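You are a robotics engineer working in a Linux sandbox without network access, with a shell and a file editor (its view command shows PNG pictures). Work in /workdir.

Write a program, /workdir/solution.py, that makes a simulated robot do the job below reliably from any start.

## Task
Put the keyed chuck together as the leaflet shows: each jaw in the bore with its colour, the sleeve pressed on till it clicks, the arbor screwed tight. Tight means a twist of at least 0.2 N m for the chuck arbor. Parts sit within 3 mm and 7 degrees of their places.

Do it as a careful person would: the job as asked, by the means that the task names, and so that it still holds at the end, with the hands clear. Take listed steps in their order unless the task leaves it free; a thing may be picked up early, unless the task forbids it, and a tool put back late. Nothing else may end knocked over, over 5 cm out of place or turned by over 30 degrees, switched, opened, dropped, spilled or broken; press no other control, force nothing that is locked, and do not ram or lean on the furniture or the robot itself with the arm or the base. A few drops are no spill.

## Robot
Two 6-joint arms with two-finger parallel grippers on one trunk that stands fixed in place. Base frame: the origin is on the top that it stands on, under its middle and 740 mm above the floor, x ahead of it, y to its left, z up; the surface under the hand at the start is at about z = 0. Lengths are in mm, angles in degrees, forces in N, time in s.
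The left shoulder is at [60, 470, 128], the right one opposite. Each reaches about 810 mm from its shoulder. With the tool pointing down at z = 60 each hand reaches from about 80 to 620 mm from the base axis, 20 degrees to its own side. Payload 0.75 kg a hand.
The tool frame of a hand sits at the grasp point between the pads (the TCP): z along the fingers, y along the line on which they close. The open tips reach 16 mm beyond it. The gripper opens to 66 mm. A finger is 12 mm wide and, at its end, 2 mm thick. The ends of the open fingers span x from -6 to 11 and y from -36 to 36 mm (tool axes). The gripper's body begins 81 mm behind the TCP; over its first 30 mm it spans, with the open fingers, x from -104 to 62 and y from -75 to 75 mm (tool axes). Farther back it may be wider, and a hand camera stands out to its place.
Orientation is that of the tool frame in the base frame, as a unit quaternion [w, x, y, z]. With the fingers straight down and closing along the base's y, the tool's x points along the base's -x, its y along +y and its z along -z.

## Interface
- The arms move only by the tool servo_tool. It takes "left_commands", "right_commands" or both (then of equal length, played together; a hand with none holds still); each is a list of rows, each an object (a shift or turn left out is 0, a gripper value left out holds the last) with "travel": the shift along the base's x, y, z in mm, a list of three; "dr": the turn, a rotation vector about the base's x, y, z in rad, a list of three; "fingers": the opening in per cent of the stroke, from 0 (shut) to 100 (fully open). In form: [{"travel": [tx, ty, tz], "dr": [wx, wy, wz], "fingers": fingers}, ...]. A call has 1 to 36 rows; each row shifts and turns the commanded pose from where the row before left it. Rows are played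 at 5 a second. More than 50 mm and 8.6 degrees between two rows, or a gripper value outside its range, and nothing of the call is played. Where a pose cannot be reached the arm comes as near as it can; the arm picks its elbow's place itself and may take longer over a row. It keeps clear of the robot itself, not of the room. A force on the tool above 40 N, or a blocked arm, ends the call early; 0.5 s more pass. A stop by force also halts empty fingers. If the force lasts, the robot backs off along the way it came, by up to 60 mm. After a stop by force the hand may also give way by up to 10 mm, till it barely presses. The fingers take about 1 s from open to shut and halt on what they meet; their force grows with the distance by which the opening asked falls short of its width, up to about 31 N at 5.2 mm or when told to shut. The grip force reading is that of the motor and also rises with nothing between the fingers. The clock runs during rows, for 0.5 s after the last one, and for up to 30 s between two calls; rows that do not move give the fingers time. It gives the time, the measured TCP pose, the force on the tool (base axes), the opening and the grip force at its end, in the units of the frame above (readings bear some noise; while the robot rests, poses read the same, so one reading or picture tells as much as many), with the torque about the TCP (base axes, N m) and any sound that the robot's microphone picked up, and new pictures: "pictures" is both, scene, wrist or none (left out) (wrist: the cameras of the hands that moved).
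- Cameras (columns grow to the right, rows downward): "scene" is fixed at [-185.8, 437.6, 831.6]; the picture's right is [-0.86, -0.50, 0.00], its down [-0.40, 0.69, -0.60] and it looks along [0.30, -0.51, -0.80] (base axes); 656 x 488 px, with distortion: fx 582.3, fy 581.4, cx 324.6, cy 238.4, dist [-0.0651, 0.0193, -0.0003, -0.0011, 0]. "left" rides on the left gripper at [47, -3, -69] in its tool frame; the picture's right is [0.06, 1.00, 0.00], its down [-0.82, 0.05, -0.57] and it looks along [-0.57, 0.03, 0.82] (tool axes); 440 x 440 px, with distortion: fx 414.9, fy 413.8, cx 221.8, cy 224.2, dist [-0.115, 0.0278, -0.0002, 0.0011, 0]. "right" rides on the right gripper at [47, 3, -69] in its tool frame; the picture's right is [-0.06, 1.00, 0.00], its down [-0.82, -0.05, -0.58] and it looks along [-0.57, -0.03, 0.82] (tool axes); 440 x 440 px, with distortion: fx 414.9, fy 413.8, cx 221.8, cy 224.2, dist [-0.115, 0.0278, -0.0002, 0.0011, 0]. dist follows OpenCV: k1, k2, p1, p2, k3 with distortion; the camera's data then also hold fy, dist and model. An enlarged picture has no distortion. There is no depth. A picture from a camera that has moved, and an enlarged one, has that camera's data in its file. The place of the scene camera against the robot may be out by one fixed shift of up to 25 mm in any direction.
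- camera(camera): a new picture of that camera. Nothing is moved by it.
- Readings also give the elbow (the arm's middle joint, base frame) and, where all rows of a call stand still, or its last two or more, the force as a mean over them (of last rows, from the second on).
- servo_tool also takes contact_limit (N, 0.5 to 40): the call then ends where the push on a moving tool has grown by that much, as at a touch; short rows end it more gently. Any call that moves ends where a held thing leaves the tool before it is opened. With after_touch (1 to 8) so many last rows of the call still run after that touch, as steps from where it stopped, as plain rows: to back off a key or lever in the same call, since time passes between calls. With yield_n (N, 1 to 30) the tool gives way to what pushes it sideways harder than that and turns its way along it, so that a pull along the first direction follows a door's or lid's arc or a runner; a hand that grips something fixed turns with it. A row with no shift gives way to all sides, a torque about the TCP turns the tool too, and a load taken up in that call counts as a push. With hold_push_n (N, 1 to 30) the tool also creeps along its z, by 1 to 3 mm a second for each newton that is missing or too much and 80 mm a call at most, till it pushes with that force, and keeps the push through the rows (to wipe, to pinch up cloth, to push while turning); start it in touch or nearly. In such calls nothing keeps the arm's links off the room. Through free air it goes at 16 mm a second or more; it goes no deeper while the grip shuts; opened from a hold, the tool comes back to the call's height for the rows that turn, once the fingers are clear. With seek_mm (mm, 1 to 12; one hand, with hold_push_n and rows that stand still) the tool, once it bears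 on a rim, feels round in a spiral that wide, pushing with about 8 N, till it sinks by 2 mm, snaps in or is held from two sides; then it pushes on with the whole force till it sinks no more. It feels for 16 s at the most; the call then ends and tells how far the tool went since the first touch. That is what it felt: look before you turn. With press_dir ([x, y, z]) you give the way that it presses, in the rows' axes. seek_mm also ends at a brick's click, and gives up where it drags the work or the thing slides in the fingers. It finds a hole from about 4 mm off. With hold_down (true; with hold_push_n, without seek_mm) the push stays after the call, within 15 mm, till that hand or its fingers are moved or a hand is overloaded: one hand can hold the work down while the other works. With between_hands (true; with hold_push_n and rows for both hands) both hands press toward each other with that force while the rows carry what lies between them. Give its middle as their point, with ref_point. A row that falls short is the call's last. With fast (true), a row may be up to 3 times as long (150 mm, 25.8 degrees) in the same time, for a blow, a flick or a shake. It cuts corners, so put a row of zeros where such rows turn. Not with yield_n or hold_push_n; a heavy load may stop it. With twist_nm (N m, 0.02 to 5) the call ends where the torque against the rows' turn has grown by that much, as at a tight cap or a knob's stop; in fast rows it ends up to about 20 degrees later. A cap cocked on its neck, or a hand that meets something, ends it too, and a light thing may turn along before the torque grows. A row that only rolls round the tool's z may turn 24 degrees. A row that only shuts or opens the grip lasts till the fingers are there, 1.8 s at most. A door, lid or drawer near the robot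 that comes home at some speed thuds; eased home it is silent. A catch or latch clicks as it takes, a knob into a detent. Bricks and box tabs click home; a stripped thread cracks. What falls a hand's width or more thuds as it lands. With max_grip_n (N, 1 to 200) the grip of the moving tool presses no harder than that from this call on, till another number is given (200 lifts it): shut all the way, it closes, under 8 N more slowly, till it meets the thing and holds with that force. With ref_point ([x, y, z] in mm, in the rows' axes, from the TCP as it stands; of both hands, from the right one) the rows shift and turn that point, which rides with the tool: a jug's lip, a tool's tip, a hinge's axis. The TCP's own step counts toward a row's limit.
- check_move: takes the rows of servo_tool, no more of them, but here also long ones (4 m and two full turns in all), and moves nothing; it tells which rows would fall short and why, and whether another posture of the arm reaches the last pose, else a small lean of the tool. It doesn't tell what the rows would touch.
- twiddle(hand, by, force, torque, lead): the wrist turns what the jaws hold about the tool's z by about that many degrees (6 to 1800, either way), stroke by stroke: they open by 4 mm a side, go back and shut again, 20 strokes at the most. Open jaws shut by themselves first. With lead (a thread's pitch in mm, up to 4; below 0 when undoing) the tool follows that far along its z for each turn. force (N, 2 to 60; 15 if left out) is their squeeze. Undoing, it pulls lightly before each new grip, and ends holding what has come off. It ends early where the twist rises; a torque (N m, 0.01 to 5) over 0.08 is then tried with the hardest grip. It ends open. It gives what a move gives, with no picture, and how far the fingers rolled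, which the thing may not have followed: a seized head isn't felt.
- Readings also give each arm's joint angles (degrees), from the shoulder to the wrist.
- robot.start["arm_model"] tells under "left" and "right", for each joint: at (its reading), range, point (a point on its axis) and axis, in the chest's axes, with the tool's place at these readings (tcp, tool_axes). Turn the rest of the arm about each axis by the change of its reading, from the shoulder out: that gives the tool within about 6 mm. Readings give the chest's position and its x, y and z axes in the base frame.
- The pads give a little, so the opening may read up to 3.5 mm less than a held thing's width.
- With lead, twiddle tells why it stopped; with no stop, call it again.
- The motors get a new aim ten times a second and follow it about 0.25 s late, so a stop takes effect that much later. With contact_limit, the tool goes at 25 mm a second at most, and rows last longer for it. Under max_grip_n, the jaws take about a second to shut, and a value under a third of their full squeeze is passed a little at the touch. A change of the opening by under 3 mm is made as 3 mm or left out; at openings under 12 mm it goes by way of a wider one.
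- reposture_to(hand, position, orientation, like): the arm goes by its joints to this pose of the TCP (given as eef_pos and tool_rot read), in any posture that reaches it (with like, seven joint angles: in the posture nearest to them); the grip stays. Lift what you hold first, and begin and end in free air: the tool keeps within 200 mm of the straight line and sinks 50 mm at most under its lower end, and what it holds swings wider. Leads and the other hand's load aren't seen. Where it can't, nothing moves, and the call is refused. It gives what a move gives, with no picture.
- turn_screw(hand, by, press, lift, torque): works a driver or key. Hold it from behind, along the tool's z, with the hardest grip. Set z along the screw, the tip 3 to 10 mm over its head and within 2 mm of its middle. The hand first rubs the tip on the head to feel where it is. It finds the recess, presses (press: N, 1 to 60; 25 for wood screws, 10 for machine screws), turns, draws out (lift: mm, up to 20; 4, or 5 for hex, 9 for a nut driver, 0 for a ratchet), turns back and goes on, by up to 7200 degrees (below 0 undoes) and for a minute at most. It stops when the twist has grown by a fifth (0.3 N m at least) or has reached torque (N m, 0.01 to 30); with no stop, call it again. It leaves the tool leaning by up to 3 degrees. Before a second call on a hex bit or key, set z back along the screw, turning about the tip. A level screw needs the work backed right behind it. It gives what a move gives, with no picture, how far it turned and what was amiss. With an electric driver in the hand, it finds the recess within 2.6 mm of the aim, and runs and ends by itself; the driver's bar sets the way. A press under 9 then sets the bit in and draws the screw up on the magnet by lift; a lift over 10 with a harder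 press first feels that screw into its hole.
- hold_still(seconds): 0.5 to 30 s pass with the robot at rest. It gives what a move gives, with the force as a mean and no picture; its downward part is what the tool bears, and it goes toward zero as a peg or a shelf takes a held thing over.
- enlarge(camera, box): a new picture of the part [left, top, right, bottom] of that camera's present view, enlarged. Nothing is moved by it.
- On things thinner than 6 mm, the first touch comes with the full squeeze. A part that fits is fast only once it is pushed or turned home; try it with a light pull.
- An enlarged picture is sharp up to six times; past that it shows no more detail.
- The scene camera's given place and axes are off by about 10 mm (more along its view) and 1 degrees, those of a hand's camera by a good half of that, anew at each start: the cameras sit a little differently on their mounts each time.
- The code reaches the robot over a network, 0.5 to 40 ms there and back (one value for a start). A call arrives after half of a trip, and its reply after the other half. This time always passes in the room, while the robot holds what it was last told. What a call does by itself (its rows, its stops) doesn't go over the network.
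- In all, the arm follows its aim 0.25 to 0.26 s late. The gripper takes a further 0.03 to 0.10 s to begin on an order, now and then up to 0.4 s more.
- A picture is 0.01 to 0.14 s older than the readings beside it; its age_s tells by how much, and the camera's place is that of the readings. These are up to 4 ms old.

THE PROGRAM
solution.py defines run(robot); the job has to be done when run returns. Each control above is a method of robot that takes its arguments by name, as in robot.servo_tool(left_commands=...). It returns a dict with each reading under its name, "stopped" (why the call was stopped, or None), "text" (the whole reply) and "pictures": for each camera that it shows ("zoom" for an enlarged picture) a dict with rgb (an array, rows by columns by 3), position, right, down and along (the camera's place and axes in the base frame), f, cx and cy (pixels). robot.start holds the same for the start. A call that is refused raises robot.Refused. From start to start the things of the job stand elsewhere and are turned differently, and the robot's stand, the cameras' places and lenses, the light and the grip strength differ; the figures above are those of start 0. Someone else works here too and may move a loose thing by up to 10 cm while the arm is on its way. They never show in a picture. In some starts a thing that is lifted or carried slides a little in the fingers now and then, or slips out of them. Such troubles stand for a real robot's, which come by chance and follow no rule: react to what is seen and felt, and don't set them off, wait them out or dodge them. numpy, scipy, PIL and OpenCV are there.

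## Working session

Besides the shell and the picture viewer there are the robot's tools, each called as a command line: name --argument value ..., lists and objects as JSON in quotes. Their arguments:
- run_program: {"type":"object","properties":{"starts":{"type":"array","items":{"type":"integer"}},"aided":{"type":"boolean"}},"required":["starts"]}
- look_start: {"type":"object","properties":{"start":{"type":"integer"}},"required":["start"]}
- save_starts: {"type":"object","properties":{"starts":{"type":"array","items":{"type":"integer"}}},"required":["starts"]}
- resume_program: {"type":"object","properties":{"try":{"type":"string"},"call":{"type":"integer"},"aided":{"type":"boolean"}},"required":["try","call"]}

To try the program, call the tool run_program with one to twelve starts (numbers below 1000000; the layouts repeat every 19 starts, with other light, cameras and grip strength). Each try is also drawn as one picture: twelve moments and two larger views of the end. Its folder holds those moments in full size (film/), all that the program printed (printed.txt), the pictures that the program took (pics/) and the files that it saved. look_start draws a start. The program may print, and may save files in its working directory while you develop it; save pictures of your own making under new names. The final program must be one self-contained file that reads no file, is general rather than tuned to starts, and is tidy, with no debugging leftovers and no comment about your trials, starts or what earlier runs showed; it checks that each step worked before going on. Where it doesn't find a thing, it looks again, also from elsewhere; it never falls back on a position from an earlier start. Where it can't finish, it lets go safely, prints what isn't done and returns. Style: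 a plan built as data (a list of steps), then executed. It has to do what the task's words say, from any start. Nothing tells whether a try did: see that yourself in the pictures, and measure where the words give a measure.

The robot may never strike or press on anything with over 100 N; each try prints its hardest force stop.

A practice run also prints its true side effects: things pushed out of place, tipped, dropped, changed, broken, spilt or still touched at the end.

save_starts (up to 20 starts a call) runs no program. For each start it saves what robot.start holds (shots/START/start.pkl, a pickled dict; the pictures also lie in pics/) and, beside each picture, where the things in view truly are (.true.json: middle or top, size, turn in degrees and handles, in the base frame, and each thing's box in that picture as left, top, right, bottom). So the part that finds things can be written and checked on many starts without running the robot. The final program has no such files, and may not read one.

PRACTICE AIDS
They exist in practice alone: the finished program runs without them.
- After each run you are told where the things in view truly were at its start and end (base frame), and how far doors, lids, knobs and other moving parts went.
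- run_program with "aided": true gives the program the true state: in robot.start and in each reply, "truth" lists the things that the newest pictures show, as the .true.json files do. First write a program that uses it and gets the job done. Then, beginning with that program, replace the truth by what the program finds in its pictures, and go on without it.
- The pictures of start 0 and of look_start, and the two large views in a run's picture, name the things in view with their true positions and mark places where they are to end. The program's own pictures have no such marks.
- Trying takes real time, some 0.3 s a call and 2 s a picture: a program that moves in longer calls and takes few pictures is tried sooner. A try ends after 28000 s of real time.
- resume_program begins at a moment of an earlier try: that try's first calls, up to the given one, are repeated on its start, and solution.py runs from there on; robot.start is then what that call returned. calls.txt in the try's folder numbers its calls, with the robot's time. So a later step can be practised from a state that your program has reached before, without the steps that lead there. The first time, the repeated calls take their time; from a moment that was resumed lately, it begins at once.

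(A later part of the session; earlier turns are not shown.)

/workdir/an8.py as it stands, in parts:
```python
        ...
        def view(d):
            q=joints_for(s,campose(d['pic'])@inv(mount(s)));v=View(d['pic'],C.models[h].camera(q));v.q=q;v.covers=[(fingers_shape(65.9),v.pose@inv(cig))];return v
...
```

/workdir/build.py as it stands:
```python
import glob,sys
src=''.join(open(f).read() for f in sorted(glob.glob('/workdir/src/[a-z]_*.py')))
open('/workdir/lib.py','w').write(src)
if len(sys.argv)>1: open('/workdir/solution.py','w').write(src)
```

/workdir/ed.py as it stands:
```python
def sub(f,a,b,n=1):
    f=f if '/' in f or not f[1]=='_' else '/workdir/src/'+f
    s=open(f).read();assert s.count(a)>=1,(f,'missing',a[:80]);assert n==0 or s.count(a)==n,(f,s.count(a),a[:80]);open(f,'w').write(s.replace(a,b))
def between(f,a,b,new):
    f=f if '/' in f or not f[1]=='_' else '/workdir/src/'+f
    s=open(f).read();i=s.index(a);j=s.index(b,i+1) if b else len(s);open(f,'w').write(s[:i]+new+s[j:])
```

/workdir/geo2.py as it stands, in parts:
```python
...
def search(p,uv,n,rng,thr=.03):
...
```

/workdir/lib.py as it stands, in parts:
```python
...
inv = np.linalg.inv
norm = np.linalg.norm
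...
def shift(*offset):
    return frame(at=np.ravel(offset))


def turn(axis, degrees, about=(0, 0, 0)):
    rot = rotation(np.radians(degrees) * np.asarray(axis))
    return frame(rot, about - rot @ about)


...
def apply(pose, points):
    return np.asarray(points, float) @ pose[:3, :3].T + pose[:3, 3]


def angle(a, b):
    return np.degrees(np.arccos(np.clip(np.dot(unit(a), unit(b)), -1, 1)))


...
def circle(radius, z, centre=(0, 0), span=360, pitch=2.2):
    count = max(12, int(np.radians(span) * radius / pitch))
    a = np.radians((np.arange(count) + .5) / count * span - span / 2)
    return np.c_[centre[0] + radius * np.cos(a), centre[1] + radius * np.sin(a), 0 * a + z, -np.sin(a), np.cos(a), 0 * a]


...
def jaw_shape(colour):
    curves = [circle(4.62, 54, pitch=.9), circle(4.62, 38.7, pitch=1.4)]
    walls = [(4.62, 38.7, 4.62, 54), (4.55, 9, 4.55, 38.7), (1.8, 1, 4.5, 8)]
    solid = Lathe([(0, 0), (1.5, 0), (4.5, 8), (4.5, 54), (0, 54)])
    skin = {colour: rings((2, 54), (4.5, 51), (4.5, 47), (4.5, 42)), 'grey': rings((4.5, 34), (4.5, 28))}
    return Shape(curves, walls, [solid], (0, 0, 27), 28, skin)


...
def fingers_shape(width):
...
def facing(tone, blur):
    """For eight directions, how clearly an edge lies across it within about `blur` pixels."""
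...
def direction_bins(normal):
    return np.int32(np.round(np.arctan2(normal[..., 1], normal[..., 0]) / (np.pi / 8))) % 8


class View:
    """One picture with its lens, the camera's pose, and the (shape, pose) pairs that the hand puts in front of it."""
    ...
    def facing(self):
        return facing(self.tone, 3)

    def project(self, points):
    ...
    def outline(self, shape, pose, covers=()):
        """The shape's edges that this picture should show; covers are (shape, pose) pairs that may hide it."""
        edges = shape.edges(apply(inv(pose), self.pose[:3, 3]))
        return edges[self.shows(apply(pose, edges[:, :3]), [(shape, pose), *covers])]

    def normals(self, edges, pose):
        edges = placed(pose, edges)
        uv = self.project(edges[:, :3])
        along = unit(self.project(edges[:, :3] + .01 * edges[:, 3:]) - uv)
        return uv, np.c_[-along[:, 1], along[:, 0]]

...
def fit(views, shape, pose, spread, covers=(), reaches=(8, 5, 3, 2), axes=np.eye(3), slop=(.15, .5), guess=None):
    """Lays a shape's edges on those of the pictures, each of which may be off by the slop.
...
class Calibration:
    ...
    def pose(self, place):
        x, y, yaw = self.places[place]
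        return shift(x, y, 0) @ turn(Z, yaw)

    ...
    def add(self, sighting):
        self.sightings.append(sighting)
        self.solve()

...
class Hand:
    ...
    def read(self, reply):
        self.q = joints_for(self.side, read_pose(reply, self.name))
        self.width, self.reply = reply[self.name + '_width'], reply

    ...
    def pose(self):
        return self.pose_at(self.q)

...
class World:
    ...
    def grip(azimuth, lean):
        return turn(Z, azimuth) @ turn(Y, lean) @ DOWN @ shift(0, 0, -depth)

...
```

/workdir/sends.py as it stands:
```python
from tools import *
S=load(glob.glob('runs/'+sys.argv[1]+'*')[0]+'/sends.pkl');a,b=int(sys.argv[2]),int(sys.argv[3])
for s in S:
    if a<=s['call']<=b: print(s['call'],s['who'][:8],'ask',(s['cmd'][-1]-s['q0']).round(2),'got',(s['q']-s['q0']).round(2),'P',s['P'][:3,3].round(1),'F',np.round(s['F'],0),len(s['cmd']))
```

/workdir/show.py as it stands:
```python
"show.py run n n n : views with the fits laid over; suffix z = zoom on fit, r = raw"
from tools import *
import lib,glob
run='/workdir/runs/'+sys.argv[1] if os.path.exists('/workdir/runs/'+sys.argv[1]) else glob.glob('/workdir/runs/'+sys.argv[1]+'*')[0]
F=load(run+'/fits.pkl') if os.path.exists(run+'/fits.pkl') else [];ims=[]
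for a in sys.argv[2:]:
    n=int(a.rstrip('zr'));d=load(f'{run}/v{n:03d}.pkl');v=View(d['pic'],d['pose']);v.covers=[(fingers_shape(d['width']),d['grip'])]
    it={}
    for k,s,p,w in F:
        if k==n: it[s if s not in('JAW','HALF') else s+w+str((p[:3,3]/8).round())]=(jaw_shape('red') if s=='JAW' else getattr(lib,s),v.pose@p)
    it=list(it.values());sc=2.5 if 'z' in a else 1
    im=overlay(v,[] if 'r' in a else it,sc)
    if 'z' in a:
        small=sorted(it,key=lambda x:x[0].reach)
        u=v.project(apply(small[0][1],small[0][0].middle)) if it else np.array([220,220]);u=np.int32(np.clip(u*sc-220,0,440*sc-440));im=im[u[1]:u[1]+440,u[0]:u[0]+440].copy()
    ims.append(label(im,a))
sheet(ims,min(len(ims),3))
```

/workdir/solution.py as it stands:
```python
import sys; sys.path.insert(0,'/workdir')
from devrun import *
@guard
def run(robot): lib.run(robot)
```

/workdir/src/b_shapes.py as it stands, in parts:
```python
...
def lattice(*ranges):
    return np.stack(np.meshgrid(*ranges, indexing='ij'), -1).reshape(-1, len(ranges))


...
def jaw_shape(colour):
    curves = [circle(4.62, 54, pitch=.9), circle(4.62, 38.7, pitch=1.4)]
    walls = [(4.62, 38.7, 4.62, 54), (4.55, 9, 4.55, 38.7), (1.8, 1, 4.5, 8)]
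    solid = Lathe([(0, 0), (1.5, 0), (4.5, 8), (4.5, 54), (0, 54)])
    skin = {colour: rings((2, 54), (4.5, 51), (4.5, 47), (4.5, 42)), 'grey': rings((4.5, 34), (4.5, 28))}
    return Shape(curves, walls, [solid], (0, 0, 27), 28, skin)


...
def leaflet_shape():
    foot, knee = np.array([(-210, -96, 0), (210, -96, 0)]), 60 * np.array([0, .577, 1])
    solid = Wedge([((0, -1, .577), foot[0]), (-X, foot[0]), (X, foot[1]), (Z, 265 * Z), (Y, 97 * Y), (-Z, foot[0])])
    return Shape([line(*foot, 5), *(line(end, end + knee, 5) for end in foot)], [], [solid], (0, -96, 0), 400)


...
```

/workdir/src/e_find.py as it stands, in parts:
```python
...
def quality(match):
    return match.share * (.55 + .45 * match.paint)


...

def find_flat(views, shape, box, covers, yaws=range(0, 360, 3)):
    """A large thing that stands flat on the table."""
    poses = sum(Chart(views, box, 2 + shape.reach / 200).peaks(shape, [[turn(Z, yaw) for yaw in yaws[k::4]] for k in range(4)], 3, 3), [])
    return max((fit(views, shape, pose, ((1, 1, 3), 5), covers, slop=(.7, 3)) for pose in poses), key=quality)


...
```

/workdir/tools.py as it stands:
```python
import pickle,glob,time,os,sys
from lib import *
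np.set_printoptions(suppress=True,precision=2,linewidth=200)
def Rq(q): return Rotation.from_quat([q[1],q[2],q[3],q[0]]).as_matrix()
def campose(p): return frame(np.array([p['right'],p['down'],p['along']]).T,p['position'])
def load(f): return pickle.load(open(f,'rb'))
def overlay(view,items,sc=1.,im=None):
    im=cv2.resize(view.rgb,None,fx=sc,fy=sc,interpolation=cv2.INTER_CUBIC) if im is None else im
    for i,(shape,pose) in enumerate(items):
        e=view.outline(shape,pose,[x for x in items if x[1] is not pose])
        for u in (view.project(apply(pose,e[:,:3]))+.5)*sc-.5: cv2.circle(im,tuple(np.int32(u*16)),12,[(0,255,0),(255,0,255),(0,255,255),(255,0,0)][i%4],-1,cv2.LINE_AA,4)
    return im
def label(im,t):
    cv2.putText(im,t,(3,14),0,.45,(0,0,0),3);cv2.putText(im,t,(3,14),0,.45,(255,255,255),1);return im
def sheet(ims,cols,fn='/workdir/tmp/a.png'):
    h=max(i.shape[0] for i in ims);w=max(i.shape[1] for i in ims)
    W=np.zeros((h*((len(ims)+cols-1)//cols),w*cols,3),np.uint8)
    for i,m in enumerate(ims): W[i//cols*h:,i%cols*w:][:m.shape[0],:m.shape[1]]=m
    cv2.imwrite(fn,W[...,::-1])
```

View /workdir/tmp/b.png

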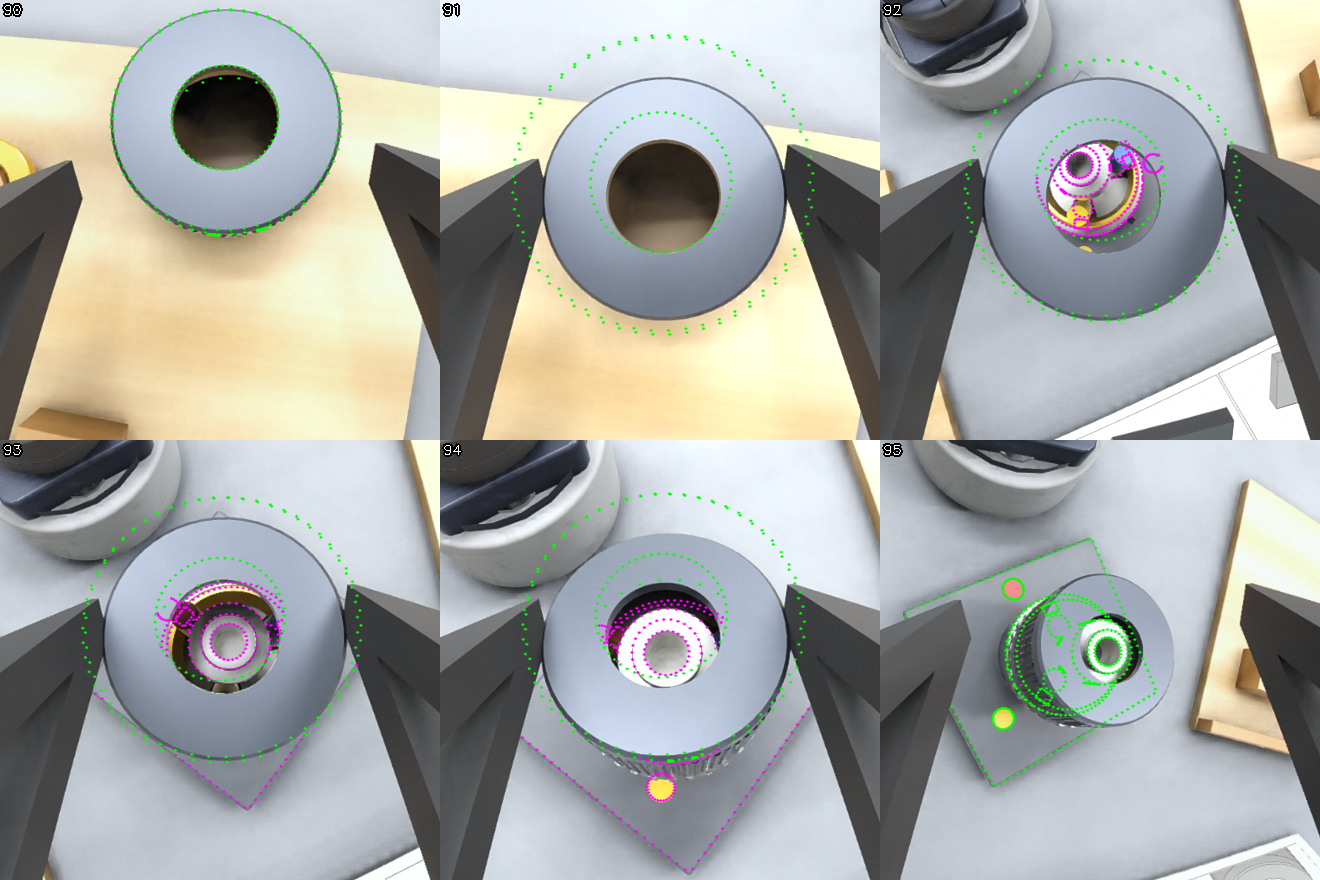

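View /workdir/tmp/a.png

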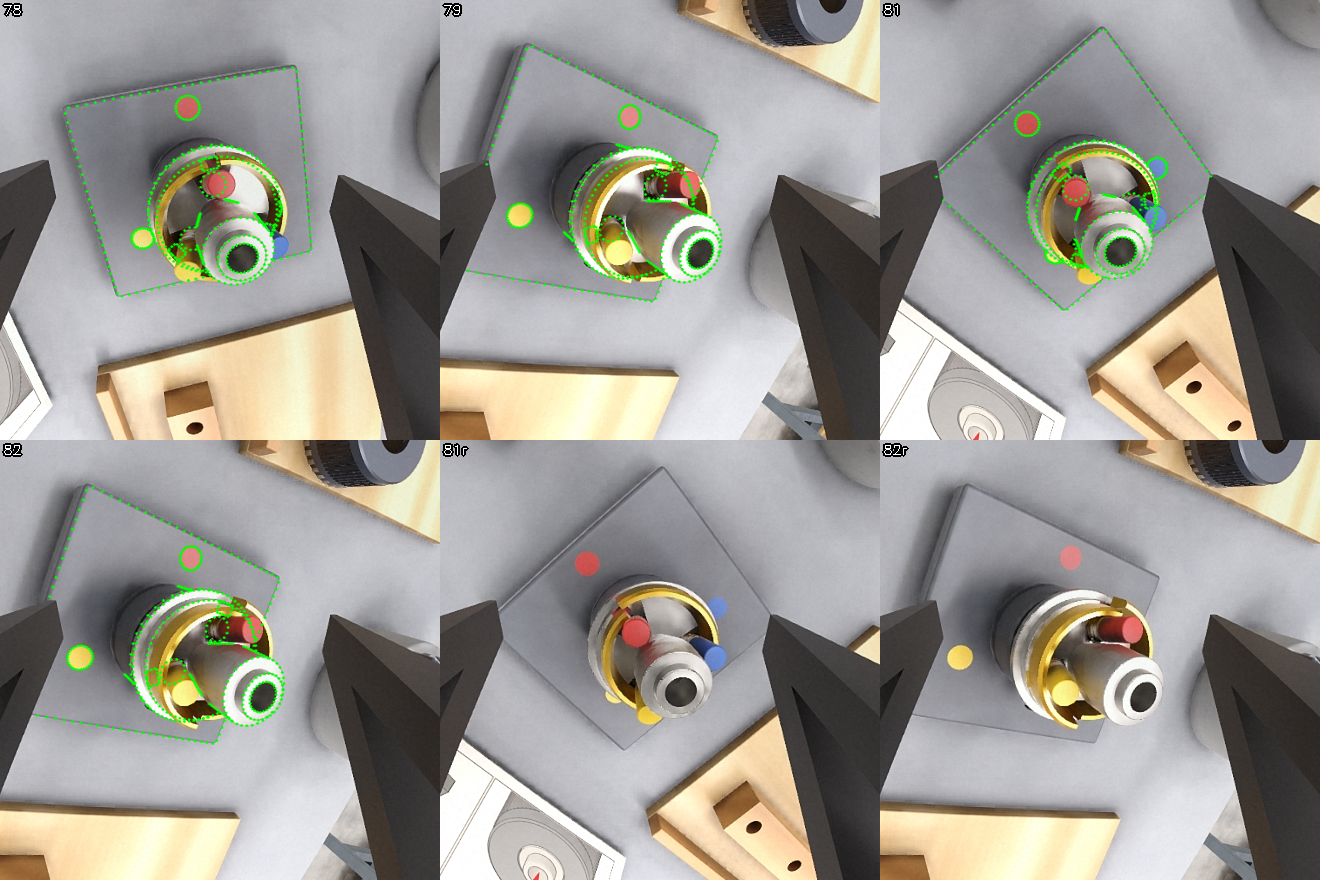

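```bash
cd /workdir && grep -n 'flat LEAFLET' runs/043_start*/out.txt | cut -c1-150; sed -n 205,224p runs/043_start3/out.txt | cut -c1-170; python sends.py 043_start3 226 252 | cut -c1-170; python show.py 043_start3 71r 72r 73r 74r 75r 76r
```

```text
runs/043_start0/out.txt:9:[12 21s] flat LEAFLET 0.89 [387.3  21.7   0.7] t0@-125 x-94
runs/043_start0/out.txt:26:[31 61s] flat LEAFLET 0.83 [392.1  25.5   1.3] t0@96 x-95
runs/043_start0/out.txt:42:[45 101s] flat LEAFLET 0.94 [389.8  28.2   1.6] t0@154 x-94
runs/043_start1/out.txt:9:[12 22s] flat LEAFLET 0.91 [424.2  16.4   0. ] t0@136 x-87
runs/043_start1/out.txt:26:[31 57s] flat LEAFLET 0.81 [418.8   7.5   0.3] t0@25 x-89
runs/043_start1/out.txt:42:[45 95s] flat LEAFLET 0.93 [413.6  12.9   1.2] t0@-127 x-89
runs/043_start2/out.txt:9:[12 21s] flat LEAFLET 0.22 [379.6  53.2   1.2] t0@90 x-86
runs/043_start2/out.txt:26:[32 62s] flat LEAFLET 0.65 [409.2 -26.8   0.2] t0@-73 x-83
runs/043_start2/out.txt:43:[46 101s] flat LEAFLET 0.88 [419.4 -38.   -2.1] t0@59 x-85
runs/043_start3/out.txt:9:[12 21s] flat LEAFLET 0.90 [376.1  54.2   0.5] t0@87 x-94
runs/043_start3/out.txt:26:[31 60s] flat LEAFLET 0.72 [371.3  48.4   0.4] t0@47 x-95
runs/043_start3/out.txt:43:[45 100s] flat LEAFLET 0.70 [362.8  11.5  -0.5] t0@-87 x-95
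runs/043_start4/out.txt:9:[12 21s] flat LEAFLET 0.80 [411.7  28.7   2.3] t0@-123 x-97
runs/043_start4/out.txt:29:[32 64s] flat LEAFLET 0.87 [417.1  51.   -1.4] t0@70 x-94
runs/043_start4/out.txt:45:[46 101s] flat LEAFLET 0.89 [413.7  37.3  -0.6] t1@-85 x-94
runs/043_start5/out.txt:9:[12 21s] flat LEAFLET 0.68 [392.8  26.1   0.7] t0@-77 x-79
runs/043_start5/out.txt:26:[31 57s] flat LEAFLET 0.56 [413.3 -19.5   1.7] t0@-50 x-80
runs/043_start5/out.txt:43:[45 94s] flat LEAFLET 0.95 [404.7  -7.    0.1] t0@94 x-78
[226 441s]    MOVE 20.9 left [ 34.8 269.3  27.3] lean38@-26 y64 w 49 rest [279.2 353.7   0. ] t0@93 x30 from [ 26.9 273.1   9. ] t0@25 x-26
[226 441s] pick left second nut half   cpu90
[229 456s]    fit pick HALF v[71] sh0.91 p0.53 n127 d[-0.2  0.4 -1.3] r[-0.2 -0.2  0. ]
[230 458s]    settle [-0.3  0.6  1. ] -> [-0.3  0.6  1. ] 0.3deg in 0
[232 461s]    settle [ 0.1  0.3 -1.4] -> [ 0.2 -0.  -1.1] 0.3deg in 1
[233 463s]    squeezed 47.60 9.80 [ 34.2 269.8  27.1] lean37@-26 y64 q [ 70.   5. 138.  29.  69.  30.]
[235 465s]    fit see_hold HALF v[72] sh0.88 p0.98 n146 d[ 0.8 -0.3 -0.2] r[0.2 0.2 0.2]
[235 465s] set_down left  cpu90
[237 468s]    fit see_hold HALF v[73] sh0.92 p0.80 n146 d[ 0.7  0.5 -0.3] r[0.  0.4 0.3]
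[238 470s]    settle [-0.4  1.1  1.5] -> [-0.1 -0.  -0.3] 0.3deg in 1
[241 474s]    slide_in True [ 0.3 -0.3  0.1] 0.2deg
[241 474s] let_go left cpu90
[243 477s] locate second nut half cpu90
[248 484s]    found HALF 0.75 [289. 359.   4.] t0;
[248 484s]    found HALF 0.75 [289. 359.   4.] t0;
[248 484s]    MOVE 7.2 left [276.3 352.1  18.9] lean30@-150 y-60 w 49 rest None from [278.1 353.2   0. ] t0@113 x30
[248 484s] pick left second nut half   cpu95
[251 495s]    fit pick HALF v[76] sh0.84 p0.80 n174 d[-0.   2.4 -1.8] r[ 0.2 -0.3 -0. ]
[252 498s]    settle [ 0.4 -1.  -0.1] -> [ 0.4 -1.  -0.1] 0.1deg in 0
[253 500s]    settle [ 0.1  0.1 -0.4] -> [ 0.1  0.1 -0.4] 0.2deg in 0
227 go ask [ -3.05  27.13 -12.37   9.67   6.39  63.89] got [ -3.44  27.66 -12.13  10.06   6.48  63.45] P [ 52.5 261.1  51.7] F [ 1. -0. -1.] 17
230 pick ask [ 1.81  0.53  2.21  0.88 -3.85 -0.25] got [ 1.98  0.73  2.08  0.69 -4.06 -0.1 ] P [ 44.3 263.5  38.3] F [ 2. -5. -4.] 7
231 pick ask [ 1.09  0.92  1.87  1.39 -2.73 -0.79] got [ 1.08  0.66  1.83  1.43 -2.52 -1.  ] P [ 36.3 267.2  29.5] F [ 0. -1. -1.] 7
232 settle ask [0.   0.35 0.   0.   0.   0.  ] got [ 0.04  0.06  0.02 -0.05 -0.01  0.05] P [ 36.2 267.5  29.2] F [ 1. -4. -3.] 4
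234 pick ask [ 0.01 -3.85 -1.13 -0.8   4.46  2.43] got [-0.   -4.46 -0.84 -0.96  4.59  2.6 ] P [ 35.8 269.6  52.7] F [-2.  5.  1.] 6
236 go ask [-62.5   12.87 -14.1   -3.84   3.28  -4.26] got [-62.44  13.29 -14.24  -3.61   3.19  -4.31] P [287.6 357.1  35. ] F [ 5. -0. -2.] 16
238 settle ask [ 0.   -0.32  0.   -0.32  0.25  0.  ] got [ 0.   -0.45  0.06 -0.33  0.19 -0.13] P [287.2 358.1  36.8] F [ 7. -1. -1.] 4
239 slide_in ask [-0.03  0.98  0.33  0.17 -1.25 -0.47] got [ 0.05  0.84  0.39  0.21 -1.19 -0.29] P [286.8 357.7  30.4] F [ 2. -0. -0.] 6
240 slide_in ask [-0.11  1.32  0.3   0.19 -1.53 -0.73] got [-0.17  1.35  0.34  0.17 -1.52 -0.61] P [287.  358.4  21.3] F [ 4. -1. -1.] 6
241 slide_in ask [0. 0. 0. 0. 0. 0.] got [ 0.   -0.02 -0.   -0.    0.02  0.01] P [287.  358.4  21.4] F [ 4. -0. -2.] 1
243 withdraw ask [-1.86 -1.41 -4.19 -1.56  5.7   0.95] got [-1.76 -1.62 -4.02 -1.65  5.78  1.1 ] P [301.  367.7  45.9] F [ 0. -0. -0.] 7
244 go ask [ 13.9  -13.58   3.46 -13.76  -0.16 -12.5 ] got [ 13.89 -13.47   3.26 -13.57  -0.35 -12.6 ] P [273.2 359.   84.2] F [ 5. -2. -2.] 11
247 go ask [-21.08  26.42 -16.94  14.02  25.6  -34.89] got [-21.09  26.45 -16.81  13.82  25.62 -34.83] P [313.  400.   73.1] F [ 2.  1. -1.] 12
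249 go ask [ 57.18 -37.25  41.22 -62.37 -54.6  -43.45] got [ 57.11 -37.04  40.99 -62.1  -54.58 -44.11] P [259.8 349.3  43.3] F [ 1. -1. -2.] 28
252 pick ask [-2.18  2.86  1.67 -4.19 -4.17  3.2 ] got [-2.21  2.73  1.78 -4.13 -4.07  3.22] P [266.2 357.6  28.2] F [ 1. -2. -2.] 8
```

View /workdir/tmp/a.png

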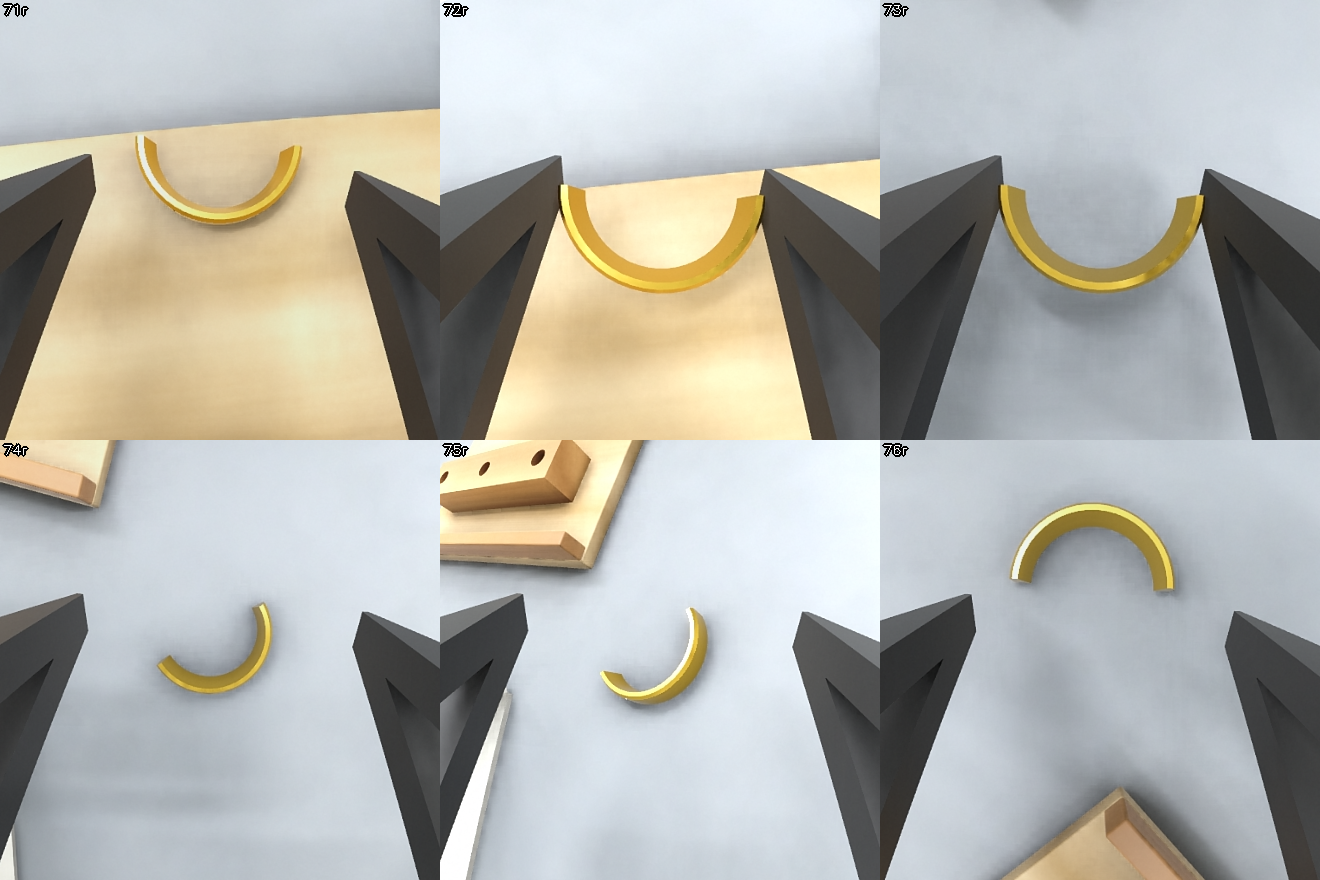

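```bash
cd /workdir && cat > held.py <<'E'
from tools import *
def held(*runs):
    "views with a part in the hand: (run,n,shape name,colour,view,logged hold,first hold)"
    out=[]
    for r in runs:
      for run in sorted(glob.glob('/workdir/runs/'+r+'*')):
        F=load(run+'/fits.pkl');first=None;txt=open(run+'/out.txt').read().split('\n')
        import re
        name={};cur=None
        for l in txt:
            m=re.search(r'\] pick \w+ (\w+)',l)
            if m: cur=m.group(1)
            m=re.search(r'fit see_hold \w+ v\[(\d+)\]',l)
            if m: name[int(m.group(1))]=cur
        for n,s,p,w in F:
            if w=='pick': first=None
            if w=='see_hold':
                d=load(f'{run}/v{n:03d}.pkl');v=View(d['pic'],d['pose']);v.grip=d['grip'];v.width=d['width'];v.covers=[(fingers_shape(d['width']),d['grip'])];v.truth=d['truth']
                h=inv(v.grip)@v.pose@p;first=h if first is None else first
                out.append((os.path.basename(run),n,s,name[n],v,h,first))
    return out
def shp(s,c): return jaw_shape(c) if s=='JAW' else getattr(sys.modules['lib'],s)
def crop(v,items,sc=2.6,at=None,size=260):
    im=overlay(v,items,sc);u=np.int32(np.clip(v.project(at)*sc-size/2,0,440*sc-size));return im[u[1]:u[1]+size,u[0]:u[0]+size].copy()
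if __name__=='__main__':
    ims=[];seen=set()
    for r,n,s,c,v,h,f in held('043'):
        if s=='JAW' and not np.allclose(h,f) and (r,c) not in seen:
            seen.add((r,c));P=v.grip@h;sl=angle(v.pose[:3,3]-apply(P,(0,0,46)),P[:3,2])
            ims.append(label(crop(v,[],2,apply(P,(0,0,35)),300),f'{r[9:]} {n} slant{sl:.0f}'))
    sheet(ims,6)
E
python held.py
```

```text
(no output)
```

View /workdir/tmp/a.png

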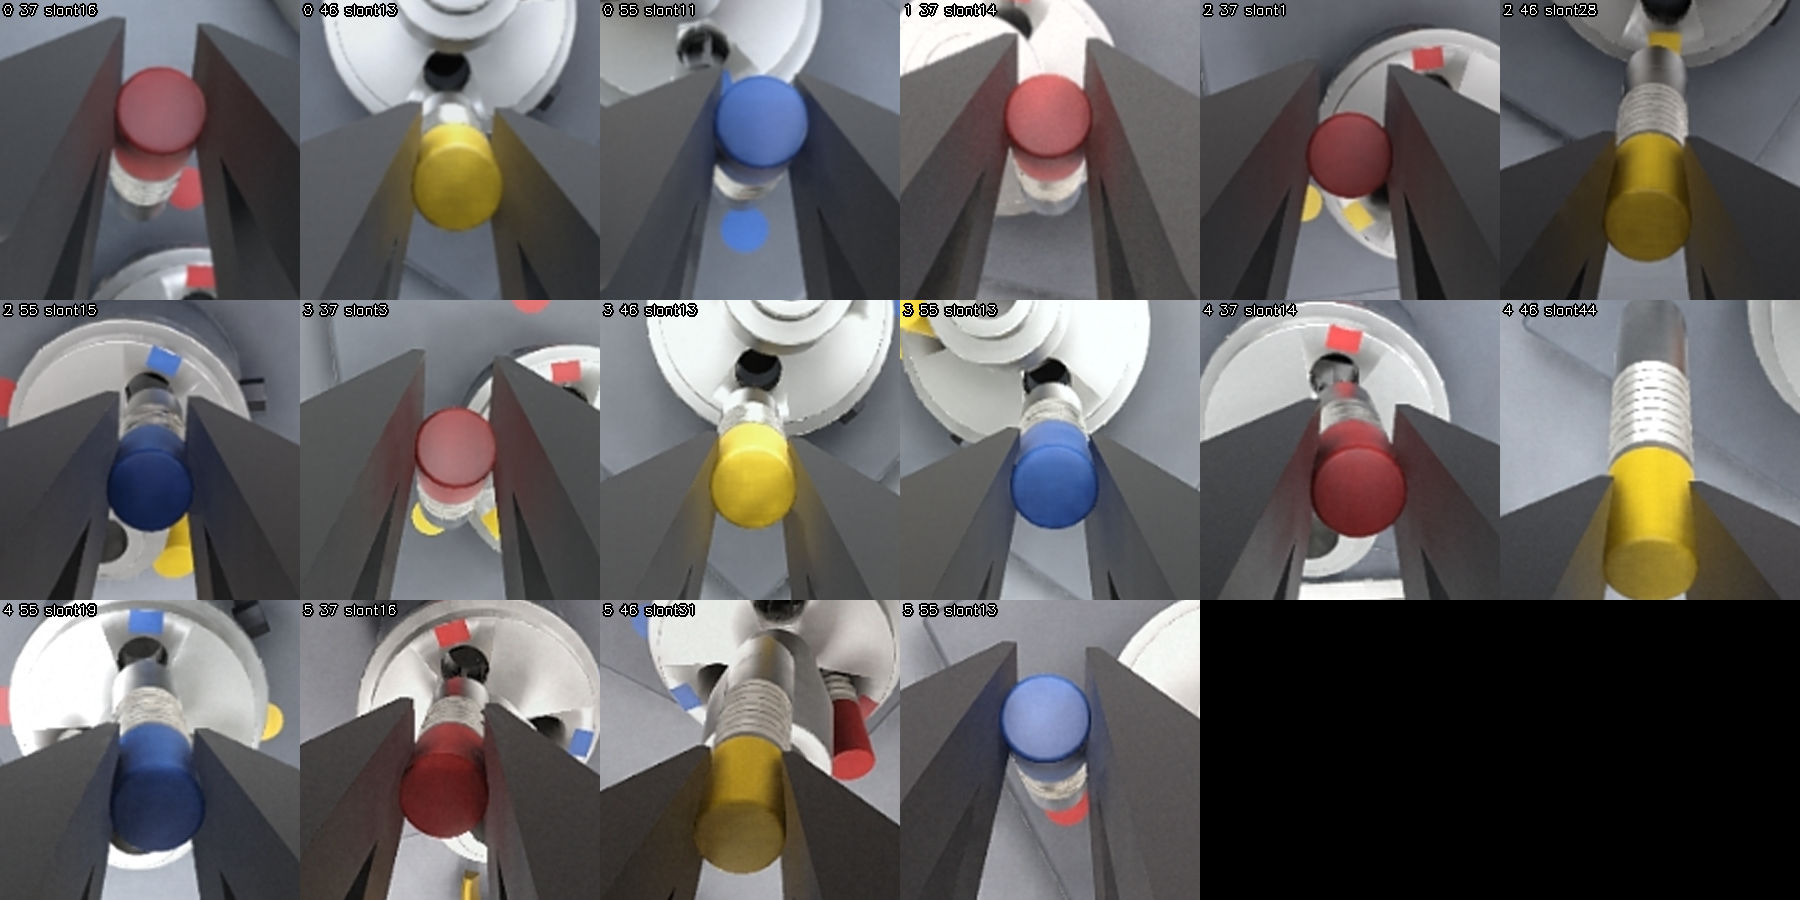

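```bash
cd /workdir && cat > t.py <<'E'
from held import *
ims=[]
for r,n,s,c,v,h,f in held('043'):
    if s=='JAW' and (r[9:],n) in [('2',45),('2',46),('4',45),('4',46),('5',45),('5',46),('4',37),('3',46)]:
        P=v.grip@h;sh=jaw_shape(c);sh.curves=np.vstack([circle(4.55,z,pitch=.9) for z in (54,38.7,24,8)]+[circle(1.5,0,pitch=.9)]);sh.walls=[]
        ims.append(label(crop(v,[(sh,P)],3,apply(P,(0,0,28)),440),f'{r[9:]} {n}'))
sheet(ims,4)
E
python t.py
```

```text
(no output)
```

View /workdir/tmp/a.png

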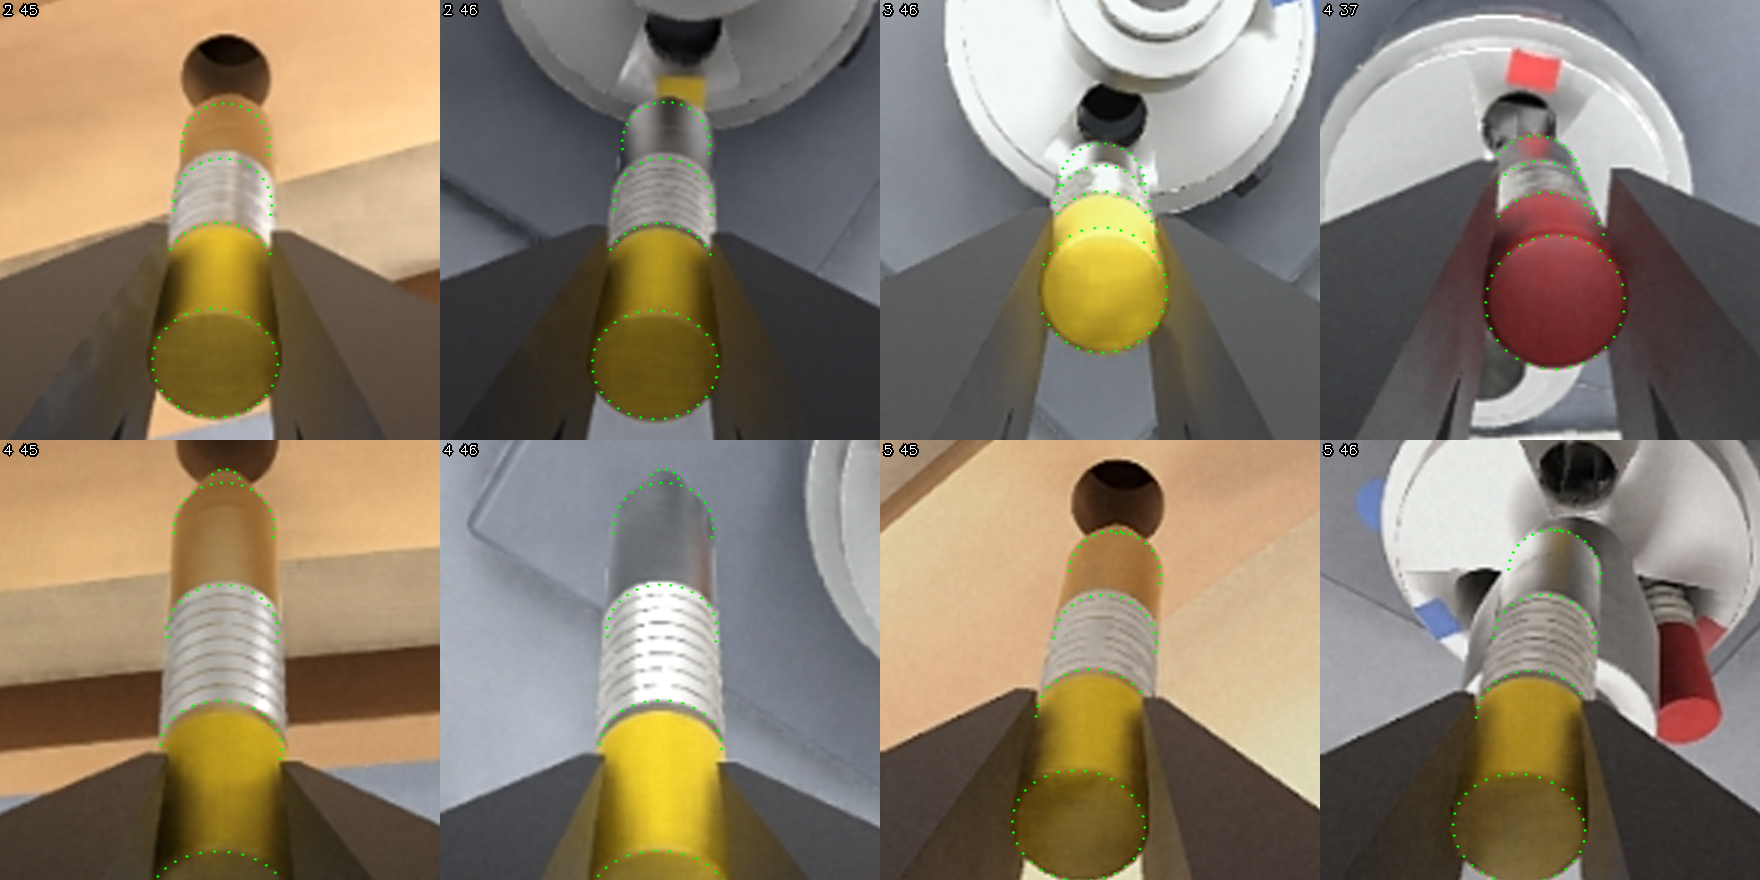

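```bash
cd /workdir && python - <<'E'
from ed import *
sub('b_shapes.py',"curves = [circle(4.62, 54, pitch=.9), circle(4.62, 38.7, pitch=1.4)]","curves = [circle(4.62, 54, pitch=.9), circle(4.62, 39, pitch=1.1), circle(4.7, 23.8, pitch=1.4), circle(4.6, 8, pitch=1.4)]")
sub('b_shapes.py',"(-X, foot[0]), (X, foot[1]),","(-X, -255 * X), (X, 255 * X),")
sub('e_find.py',"def find_flat(",'''def evidence(match):
    """How much of the picture speaks for a match, less how much speaks against it."""
    return match.count * (quality(match) - .3)


def fit_hold(view, shape, hold, spread):
    return fit([view], shape, view.grip @ hold, spread, reaches=(6, 4, 3, 2), axes=view.grip[:3, :3], slop=(.01, .05))


def find_hold(view, shape, hold, site):
    """The likeliest pose of a held part that may have slid, or pivoted about its site, between the flat pads."""
    slides, guesses = lattice(np.arange(-14, 14.1, .7), [0], np.arange(-4, 4.)), []
    for pitch, depth in lattice(range(-36, 37, 4), (-4, 4, 12, 20)):
        trial = shift(0, 0, depth) @ turn(Y, pitch, apply(hold, site)) @ hold
        edges = view.outline(shape, view.grip @ trial)
        if len(edges):
            uv = view.project(apply(view.grip, apply(trial, edges[:, :3]) + slides[:, None]))
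            u, v = np.int32(np.clip(uv + .5, 0, view.size - 1)).T
            score = (view.facing[direction_bins(view.normals(edges, view.grip @ trial)[1])[:, None], v, u] - .12).sum(0)
            guesses.append((score.max(), shift(slides[score.argmax()]) @ trial))
    guesses.sort(key=lambda guess: -guess[0])
    return max((fit_hold(view, shape, guess, ((1, 6, 1), (3, .7, 3))) for _, guess in guesses[:12]), key=evidence, default=None)


def find_flat(''')
E
python build.py; cat > t.py <<'E'
from held import *
site={'JAW':(0,0,49),'HALF':(2.5,0,6),'SLEEVE':(0,0,26),'RING':(0,0,2.5),'ARBOR':(0,0,22)}
rng=np.random.default_rng(0);ims=[]
for r,n,s,c,v,h,f in held('043','041_start12'):
    if s not in sys.argv[1:]: continue
    sh=shp(s,c);t=time.time()
    loc=fit_hold(v,sh,f,((1.5,4,1.5),(1.5,1,1)))
    p=shift(rng.uniform(-5,5),0,rng.uniform(-12,2))@turn(Y,rng.uniform(-15,15),apply(f,site[s]))@f
    g=find_hold(v,sh,p,site[s]);d=inv(v.grip)@g.pose;L=inv(v.grip)@loc.pose
    tip=apply(d,(0,0,0))-apply(L,(0,0,0));dz=(inv(L)@d)[:3,3]
    bad=norm(dz[:2])>1.8 or abs(dz[2])>3 or angle(d[:3,2],L[:3,2])>4
    if bad or evidence(g)>evidence(loc)+6:
        print(r[9:],n,s,f'loc {evidence(loc):.0f} sh{loc.share:.2f} p{loc.paint:.2f} n{loc.count} | glob {evidence(g):.0f} sh{g.share:.2f} p{g.paint:.2f} n{g.count}',dz.round(1),f'{angle(d[:3,2],L[:3,2]):.0f}deg {time.time()-t:.1f}s')
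        ims.append(label(crop(v,[(sh,g.pose)],2 if s=='JAW' else .8,apply(g.pose,sh.middle if s!='JAW' else (0,0,38)),260),f'{r[9:]} {n}'))
if ims: sheet(ims[:28],7)
E
python t.py JAW
```

```text
0 36 JAW loc 43 sh0.76 p0.92 n98 | glob 45 sh0.86 p0.77 n94 [ -3.2 -17.3   1.3] 19deg 1.2s
0 37 JAW loc 43 sh0.66 p0.97 n123 | glob 53 sh0.87 p0.82 n106 [ -2.6 -16.7   1.9] 18deg 1.2s
0 38 JAW loc 42 sh0.65 p0.97 n125 | glob 52 sh0.88 p0.84 n102 [ -2.8 -17.1   2.1] 19deg 1.2s
0 39 JAW loc 40 sh0.63 p0.96 n125 | glob 50 sh0.88 p0.78 n103 [ -2.8 -17.1   2.3] 19deg 1.2s
0 47 JAW loc 32 sh0.66 p0.96 n90 | glob 28 sh0.77 p0.82 n69 [13.6 -4.8 -1.9] 14deg 1.3s
0 48 JAW loc 24 sh0.58 p0.96 n89 | glob 29 sh0.69 p0.75 n95 [14.  -4.6  4.1] 16deg 1.2s
0 54 JAW loc 28 sh0.69 p0.73 n91 | glob 36 sh0.85 p0.82 n76 [-7.2  8.5 -0.5] 12deg 1.4s
0 55 JAW loc 25 sh0.64 p0.75 n93 | glob 56 sh0.89 p0.85 n107 [-7.   9.   0.1] 12deg 1.5s
0 56 JAW loc 41 sh0.85 p0.74 n92 | glob 41 sh0.88 p0.83 n81 [-8.2  9.9  1. ] 14deg 1.1s
0 57 JAW loc 32 sh0.77 p0.76 n83 | glob 36 sh0.86 p0.83 n73 [-9.7 11.6  1.3] 16deg 1.1s
1 36 JAW loc 35 sh0.66 p0.82 n115 | glob 55 sh0.88 p0.76 n114 [ -3.3 -11.   -1. ] 12deg 1.1s
1 37 JAW loc 40 sh0.67 p0.96 n113 | glob 56 sh0.89 p0.80 n108 [ -3.5 -12.   -2.1] 12deg 1.1s
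1 38 JAW loc 37 sh0.63 p0.97 n114 | glob 54 sh0.86 p0.76 n114 [ -3.7 -10.8  -0.2] 12deg 1.1s
1 39 JAW loc 41 sh0.67 p0.94 n115 | glob 54 sh0.85 p0.76 n116 [ -3.1 -10.2  -0.3] 11deg 1.1s
1 49 JAW loc -6 sh0.29 p0.60 n108 | glob 43 sh0.79 p0.75 n106 [-23.5  -0.5   6.2] 29deg 1.1s
2 36 JAW loc 13 sh0.71 p0.98 n32 | glob 53 sh0.86 p0.73 n118 [ 4.6 -2.  -1.2] 5deg 1.2s
2 37 JAW loc 12 sh0.69 p0.98 n31 | glob 60 sh0.86 p0.88 n117 [-1.9  0.4  3.1] 2deg 1.1s
2 38 JAW loc 12 sh0.69 p0.98 n32 | glob 60 sh0.85 p0.90 n118 [ 4.5 -1.4  3.1] 5deg 1.1s
2 39 JAW loc 13 sh0.72 p0.98 n31 | glob 57 sh0.88 p0.81 n113 [ 4.8 -1.4 -4.7] 5deg 1.2s
2 54 JAW loc 14 sh0.63 p0.28 n107 | glob 23 sh0.75 p0.24 n121 [-11.8  -9.9   8.9] 19deg 1.1s
2 55 JAW loc 25 sh0.60 p0.76 n108 | glob 35 sh0.77 p0.48 n121 [-11.8 -10.    8.4] 19deg 1.1s
2 56 JAW loc 32 sh0.69 p0.69 n107 | glob 38 sh0.76 p0.61 n116 [-5.3 -5.1 -1.9] 10deg 1.2s
2 57 JAW loc 28 sh0.60 p0.85 n107 | glob 51 sh0.83 p0.73 n120 [-9.1 -7.5 -3.1] 11deg 1.2s
2 58 JAW loc 20 sh0.55 p0.71 n107 | glob 34 sh0.70 p0.73 n106 [3.2 3.2 1.8] 4deg 1.1s
2 59 JAW loc 16 sh0.55 p0.65 n96 | glob 40 sh0.87 p0.47 n111 [-15.8 -12.3  -0.6] 20deg 1.1s
3 36 JAW loc 8 sh0.46 p0.68 n85 | glob 33 sh0.82 p0.78 n75 [-3.1 11.4  0.2] 13deg 1.1s
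3 37 JAW loc 18 sh0.52 p0.92 n89 | glob 33 sh0.83 p0.80 n73 [-2.6  8.5 -9.8] 7deg 1.1s
3 38 JAW loc 23 sh0.58 p0.89 n90 | glob 37 sh0.89 p0.79 n74 [-1.9  7.5 -1.7] 8deg 1.1s
3 39 JAW loc 18 sh0.58 p0.78 n83 | glob 34 sh0.82 p0.84 n74 [-2.8  8.3 -0.1] 9deg 1.1s
3 45 JAW loc 39 sh0.72 p0.95 n96 | glob 42 sh0.74 p0.78 n116 [12.9  7.8  8.1] 18deg 1.1s
3 46 JAW loc 35 sh0.68 p0.94 n96 | glob 35 sh0.64 p0.84 n120 [13.4  8.2  6.4] 19deg 1.1s
3 47 JAW loc 35 sh0.68 p0.94 n97 | glob 35 sh0.69 p0.73 n115 [13.5  7.9  3.1] 17deg 1.0s
3 54 JAW loc 38 sh0.74 p0.85 n99 | glob 39 sh0.81 p0.75 n92 [ 8.6 13.8  2.8] 18deg 1.1s
3 55 JAW loc 31 sh0.63 p0.92 n99 | glob 35 sh0.72 p0.82 n97 [ 7.2 12.6  7.7] 18deg 1.1s
3 56 JAW loc 26 sh0.57 p0.96 n100 | glob 36 sh0.84 p0.84 n74 [ 8.8 15.3 -2.5] 17deg 1.1s
3 57 JAW loc 34 sh0.66 p0.95 n99 | glob 41 sh0.78 p0.86 n95 [ 9.2 14.4  1.4] 18deg 1.1s
4 36 JAW loc 39 sh0.78 p0.90 n88 | glob 47 sh0.86 p0.88 n91 [-2.7 15.2  0.1] 16deg 1.2s
4 37 JAW loc 39 sh0.75 p0.99 n89 | glob 51 sh0.86 p0.91 n98 [-2.5 15.1 -0. ] 16deg 1.1s
4 38 JAW loc 32 sh0.66 p0.99 n89 | glob 41 sh0.87 p0.87 n78 [-2.7 16.2 -0.9] 17deg 1.2s
4 39 JAW loc 40 sh0.75 p0.99 n88 | glob 44 sh0.83 p0.89 n90 [-2.4 15.1  0.4] 16deg 1.2s
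4 45 JAW loc 38 sh0.68 p0.76 n124 | glob 40 sh0.85 p0.53 n108 [ 5.1 31.2  0.9] 39deg 1.1s
4 54 JAW loc 24 sh0.71 p0.44 n102 | glob 29 sh0.81 p0.34 n109 [ -8.6   2.6 -11.4] 14deg 1.2s
4 55 JAW loc 21 sh0.56 p0.76 n105 | glob 22 sh0.71 p0.54 n83 [-20.6   7.2   7.9] 26deg 1.1s
4 60 JAW loc 12 sh0.47 p0.75 n100 | glob 29 sh0.63 p0.84 n102 [ 6.  -1.3 -2.3] 8deg 1.0s
4 61 JAW loc 11 sh0.47 p0.74 n98 | glob 32 sh0.62 p0.86 n114 [ 6.7 -1.5 -3.8] 10deg 1.2s
4 62 JAW loc 5 sh0.42 p0.64 n96 | glob 35 sh0.64 p0.84 n120 [11.5 -2.8  1.2] 13deg 1.1s
5 36 JAW loc 38 sh0.71 p0.94 n95 | glob 43 sh0.77 p0.73 n116 [10.9 -0.4 14.6] 15deg 1.1s
5 37 JAW loc 37 sh0.71 p0.99 n90 | glob 44 sh0.73 p0.87 n112 [16.7  0.1 10.7] 21deg 1.1s
5 38 JAW loc 32 sh0.66 p0.99 n90 | glob 42 sh0.71 p0.84 n116 [17.1 -0.7  9.9] 22deg 1.1s
5 39 JAW loc 30 sh0.64 p0.99 n89 | glob 45 sh0.73 p0.86 n118 [16.3 -0.5 13. ] 22deg 1.2s
5 54 JAW loc 29 sh0.70 p0.65 n100 | glob 31 sh0.77 p0.80 n78 [16.2 -2.6 -2. ] 17deg 1.1s
5 56 JAW loc 30 sh0.73 p0.69 n91 | glob 35 sh0.87 p0.77 n72 [10.8 -0.9 -1.8] 11deg 1.1s
5 57 JAW loc 26 sh0.67 p0.68 n95 | glob 34 sh0.89 p0.82 n66 [12.  -1.6 -3.3] 12deg 1.1s
12 37 JAW loc 33 sh0.61 p0.99 n109 | glob 43 sh0.73 p0.81 n119 [15.8 -0.5  1.2] 22deg 1.1s
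12 38 JAW loc 33 sh0.60 p0.99 n109 | glob 47 sh0.81 p0.77 n111 [20.8  0.2 -8.8] 23deg 1.0s
12 39 JAW loc 32 sh0.60 p0.99 n109 | glob 46 sh0.78 p0.82 n110 [17.3  0.3 -0. ] 23deg 1.0s
12 45 JAW loc 12 sh0.72 p0.96 n29 | glob 52 sh0.89 p0.67 n113 [-1.9 -0.1  1.2] 2deg 1.1s
12 46 JAW loc 8 sh0.76 p0.47 n28 | glob 41 sh0.89 p0.41 n117 [4.2 1.  0. ] 5deg 1.1s
12 47 JAW loc 6 sh0.67 p0.49 n28 | glob 33 sh0.80 p0.43 n111 [ -2.1  -0.7 -13.6] 2deg 1.2s
12 48 JAW loc 7 sh0.66 p0.51 n30 | glob 35 sh0.82 p0.40 n117 [-2.4 -0.9  2.5] 3deg 1.1s
12 57 JAW loc 32 sh0.62 p0.93 n106 | glob 44 sh0.79 p0.76 n109 [  9.5 -16.5  -5.1] 22deg 1.1s
```

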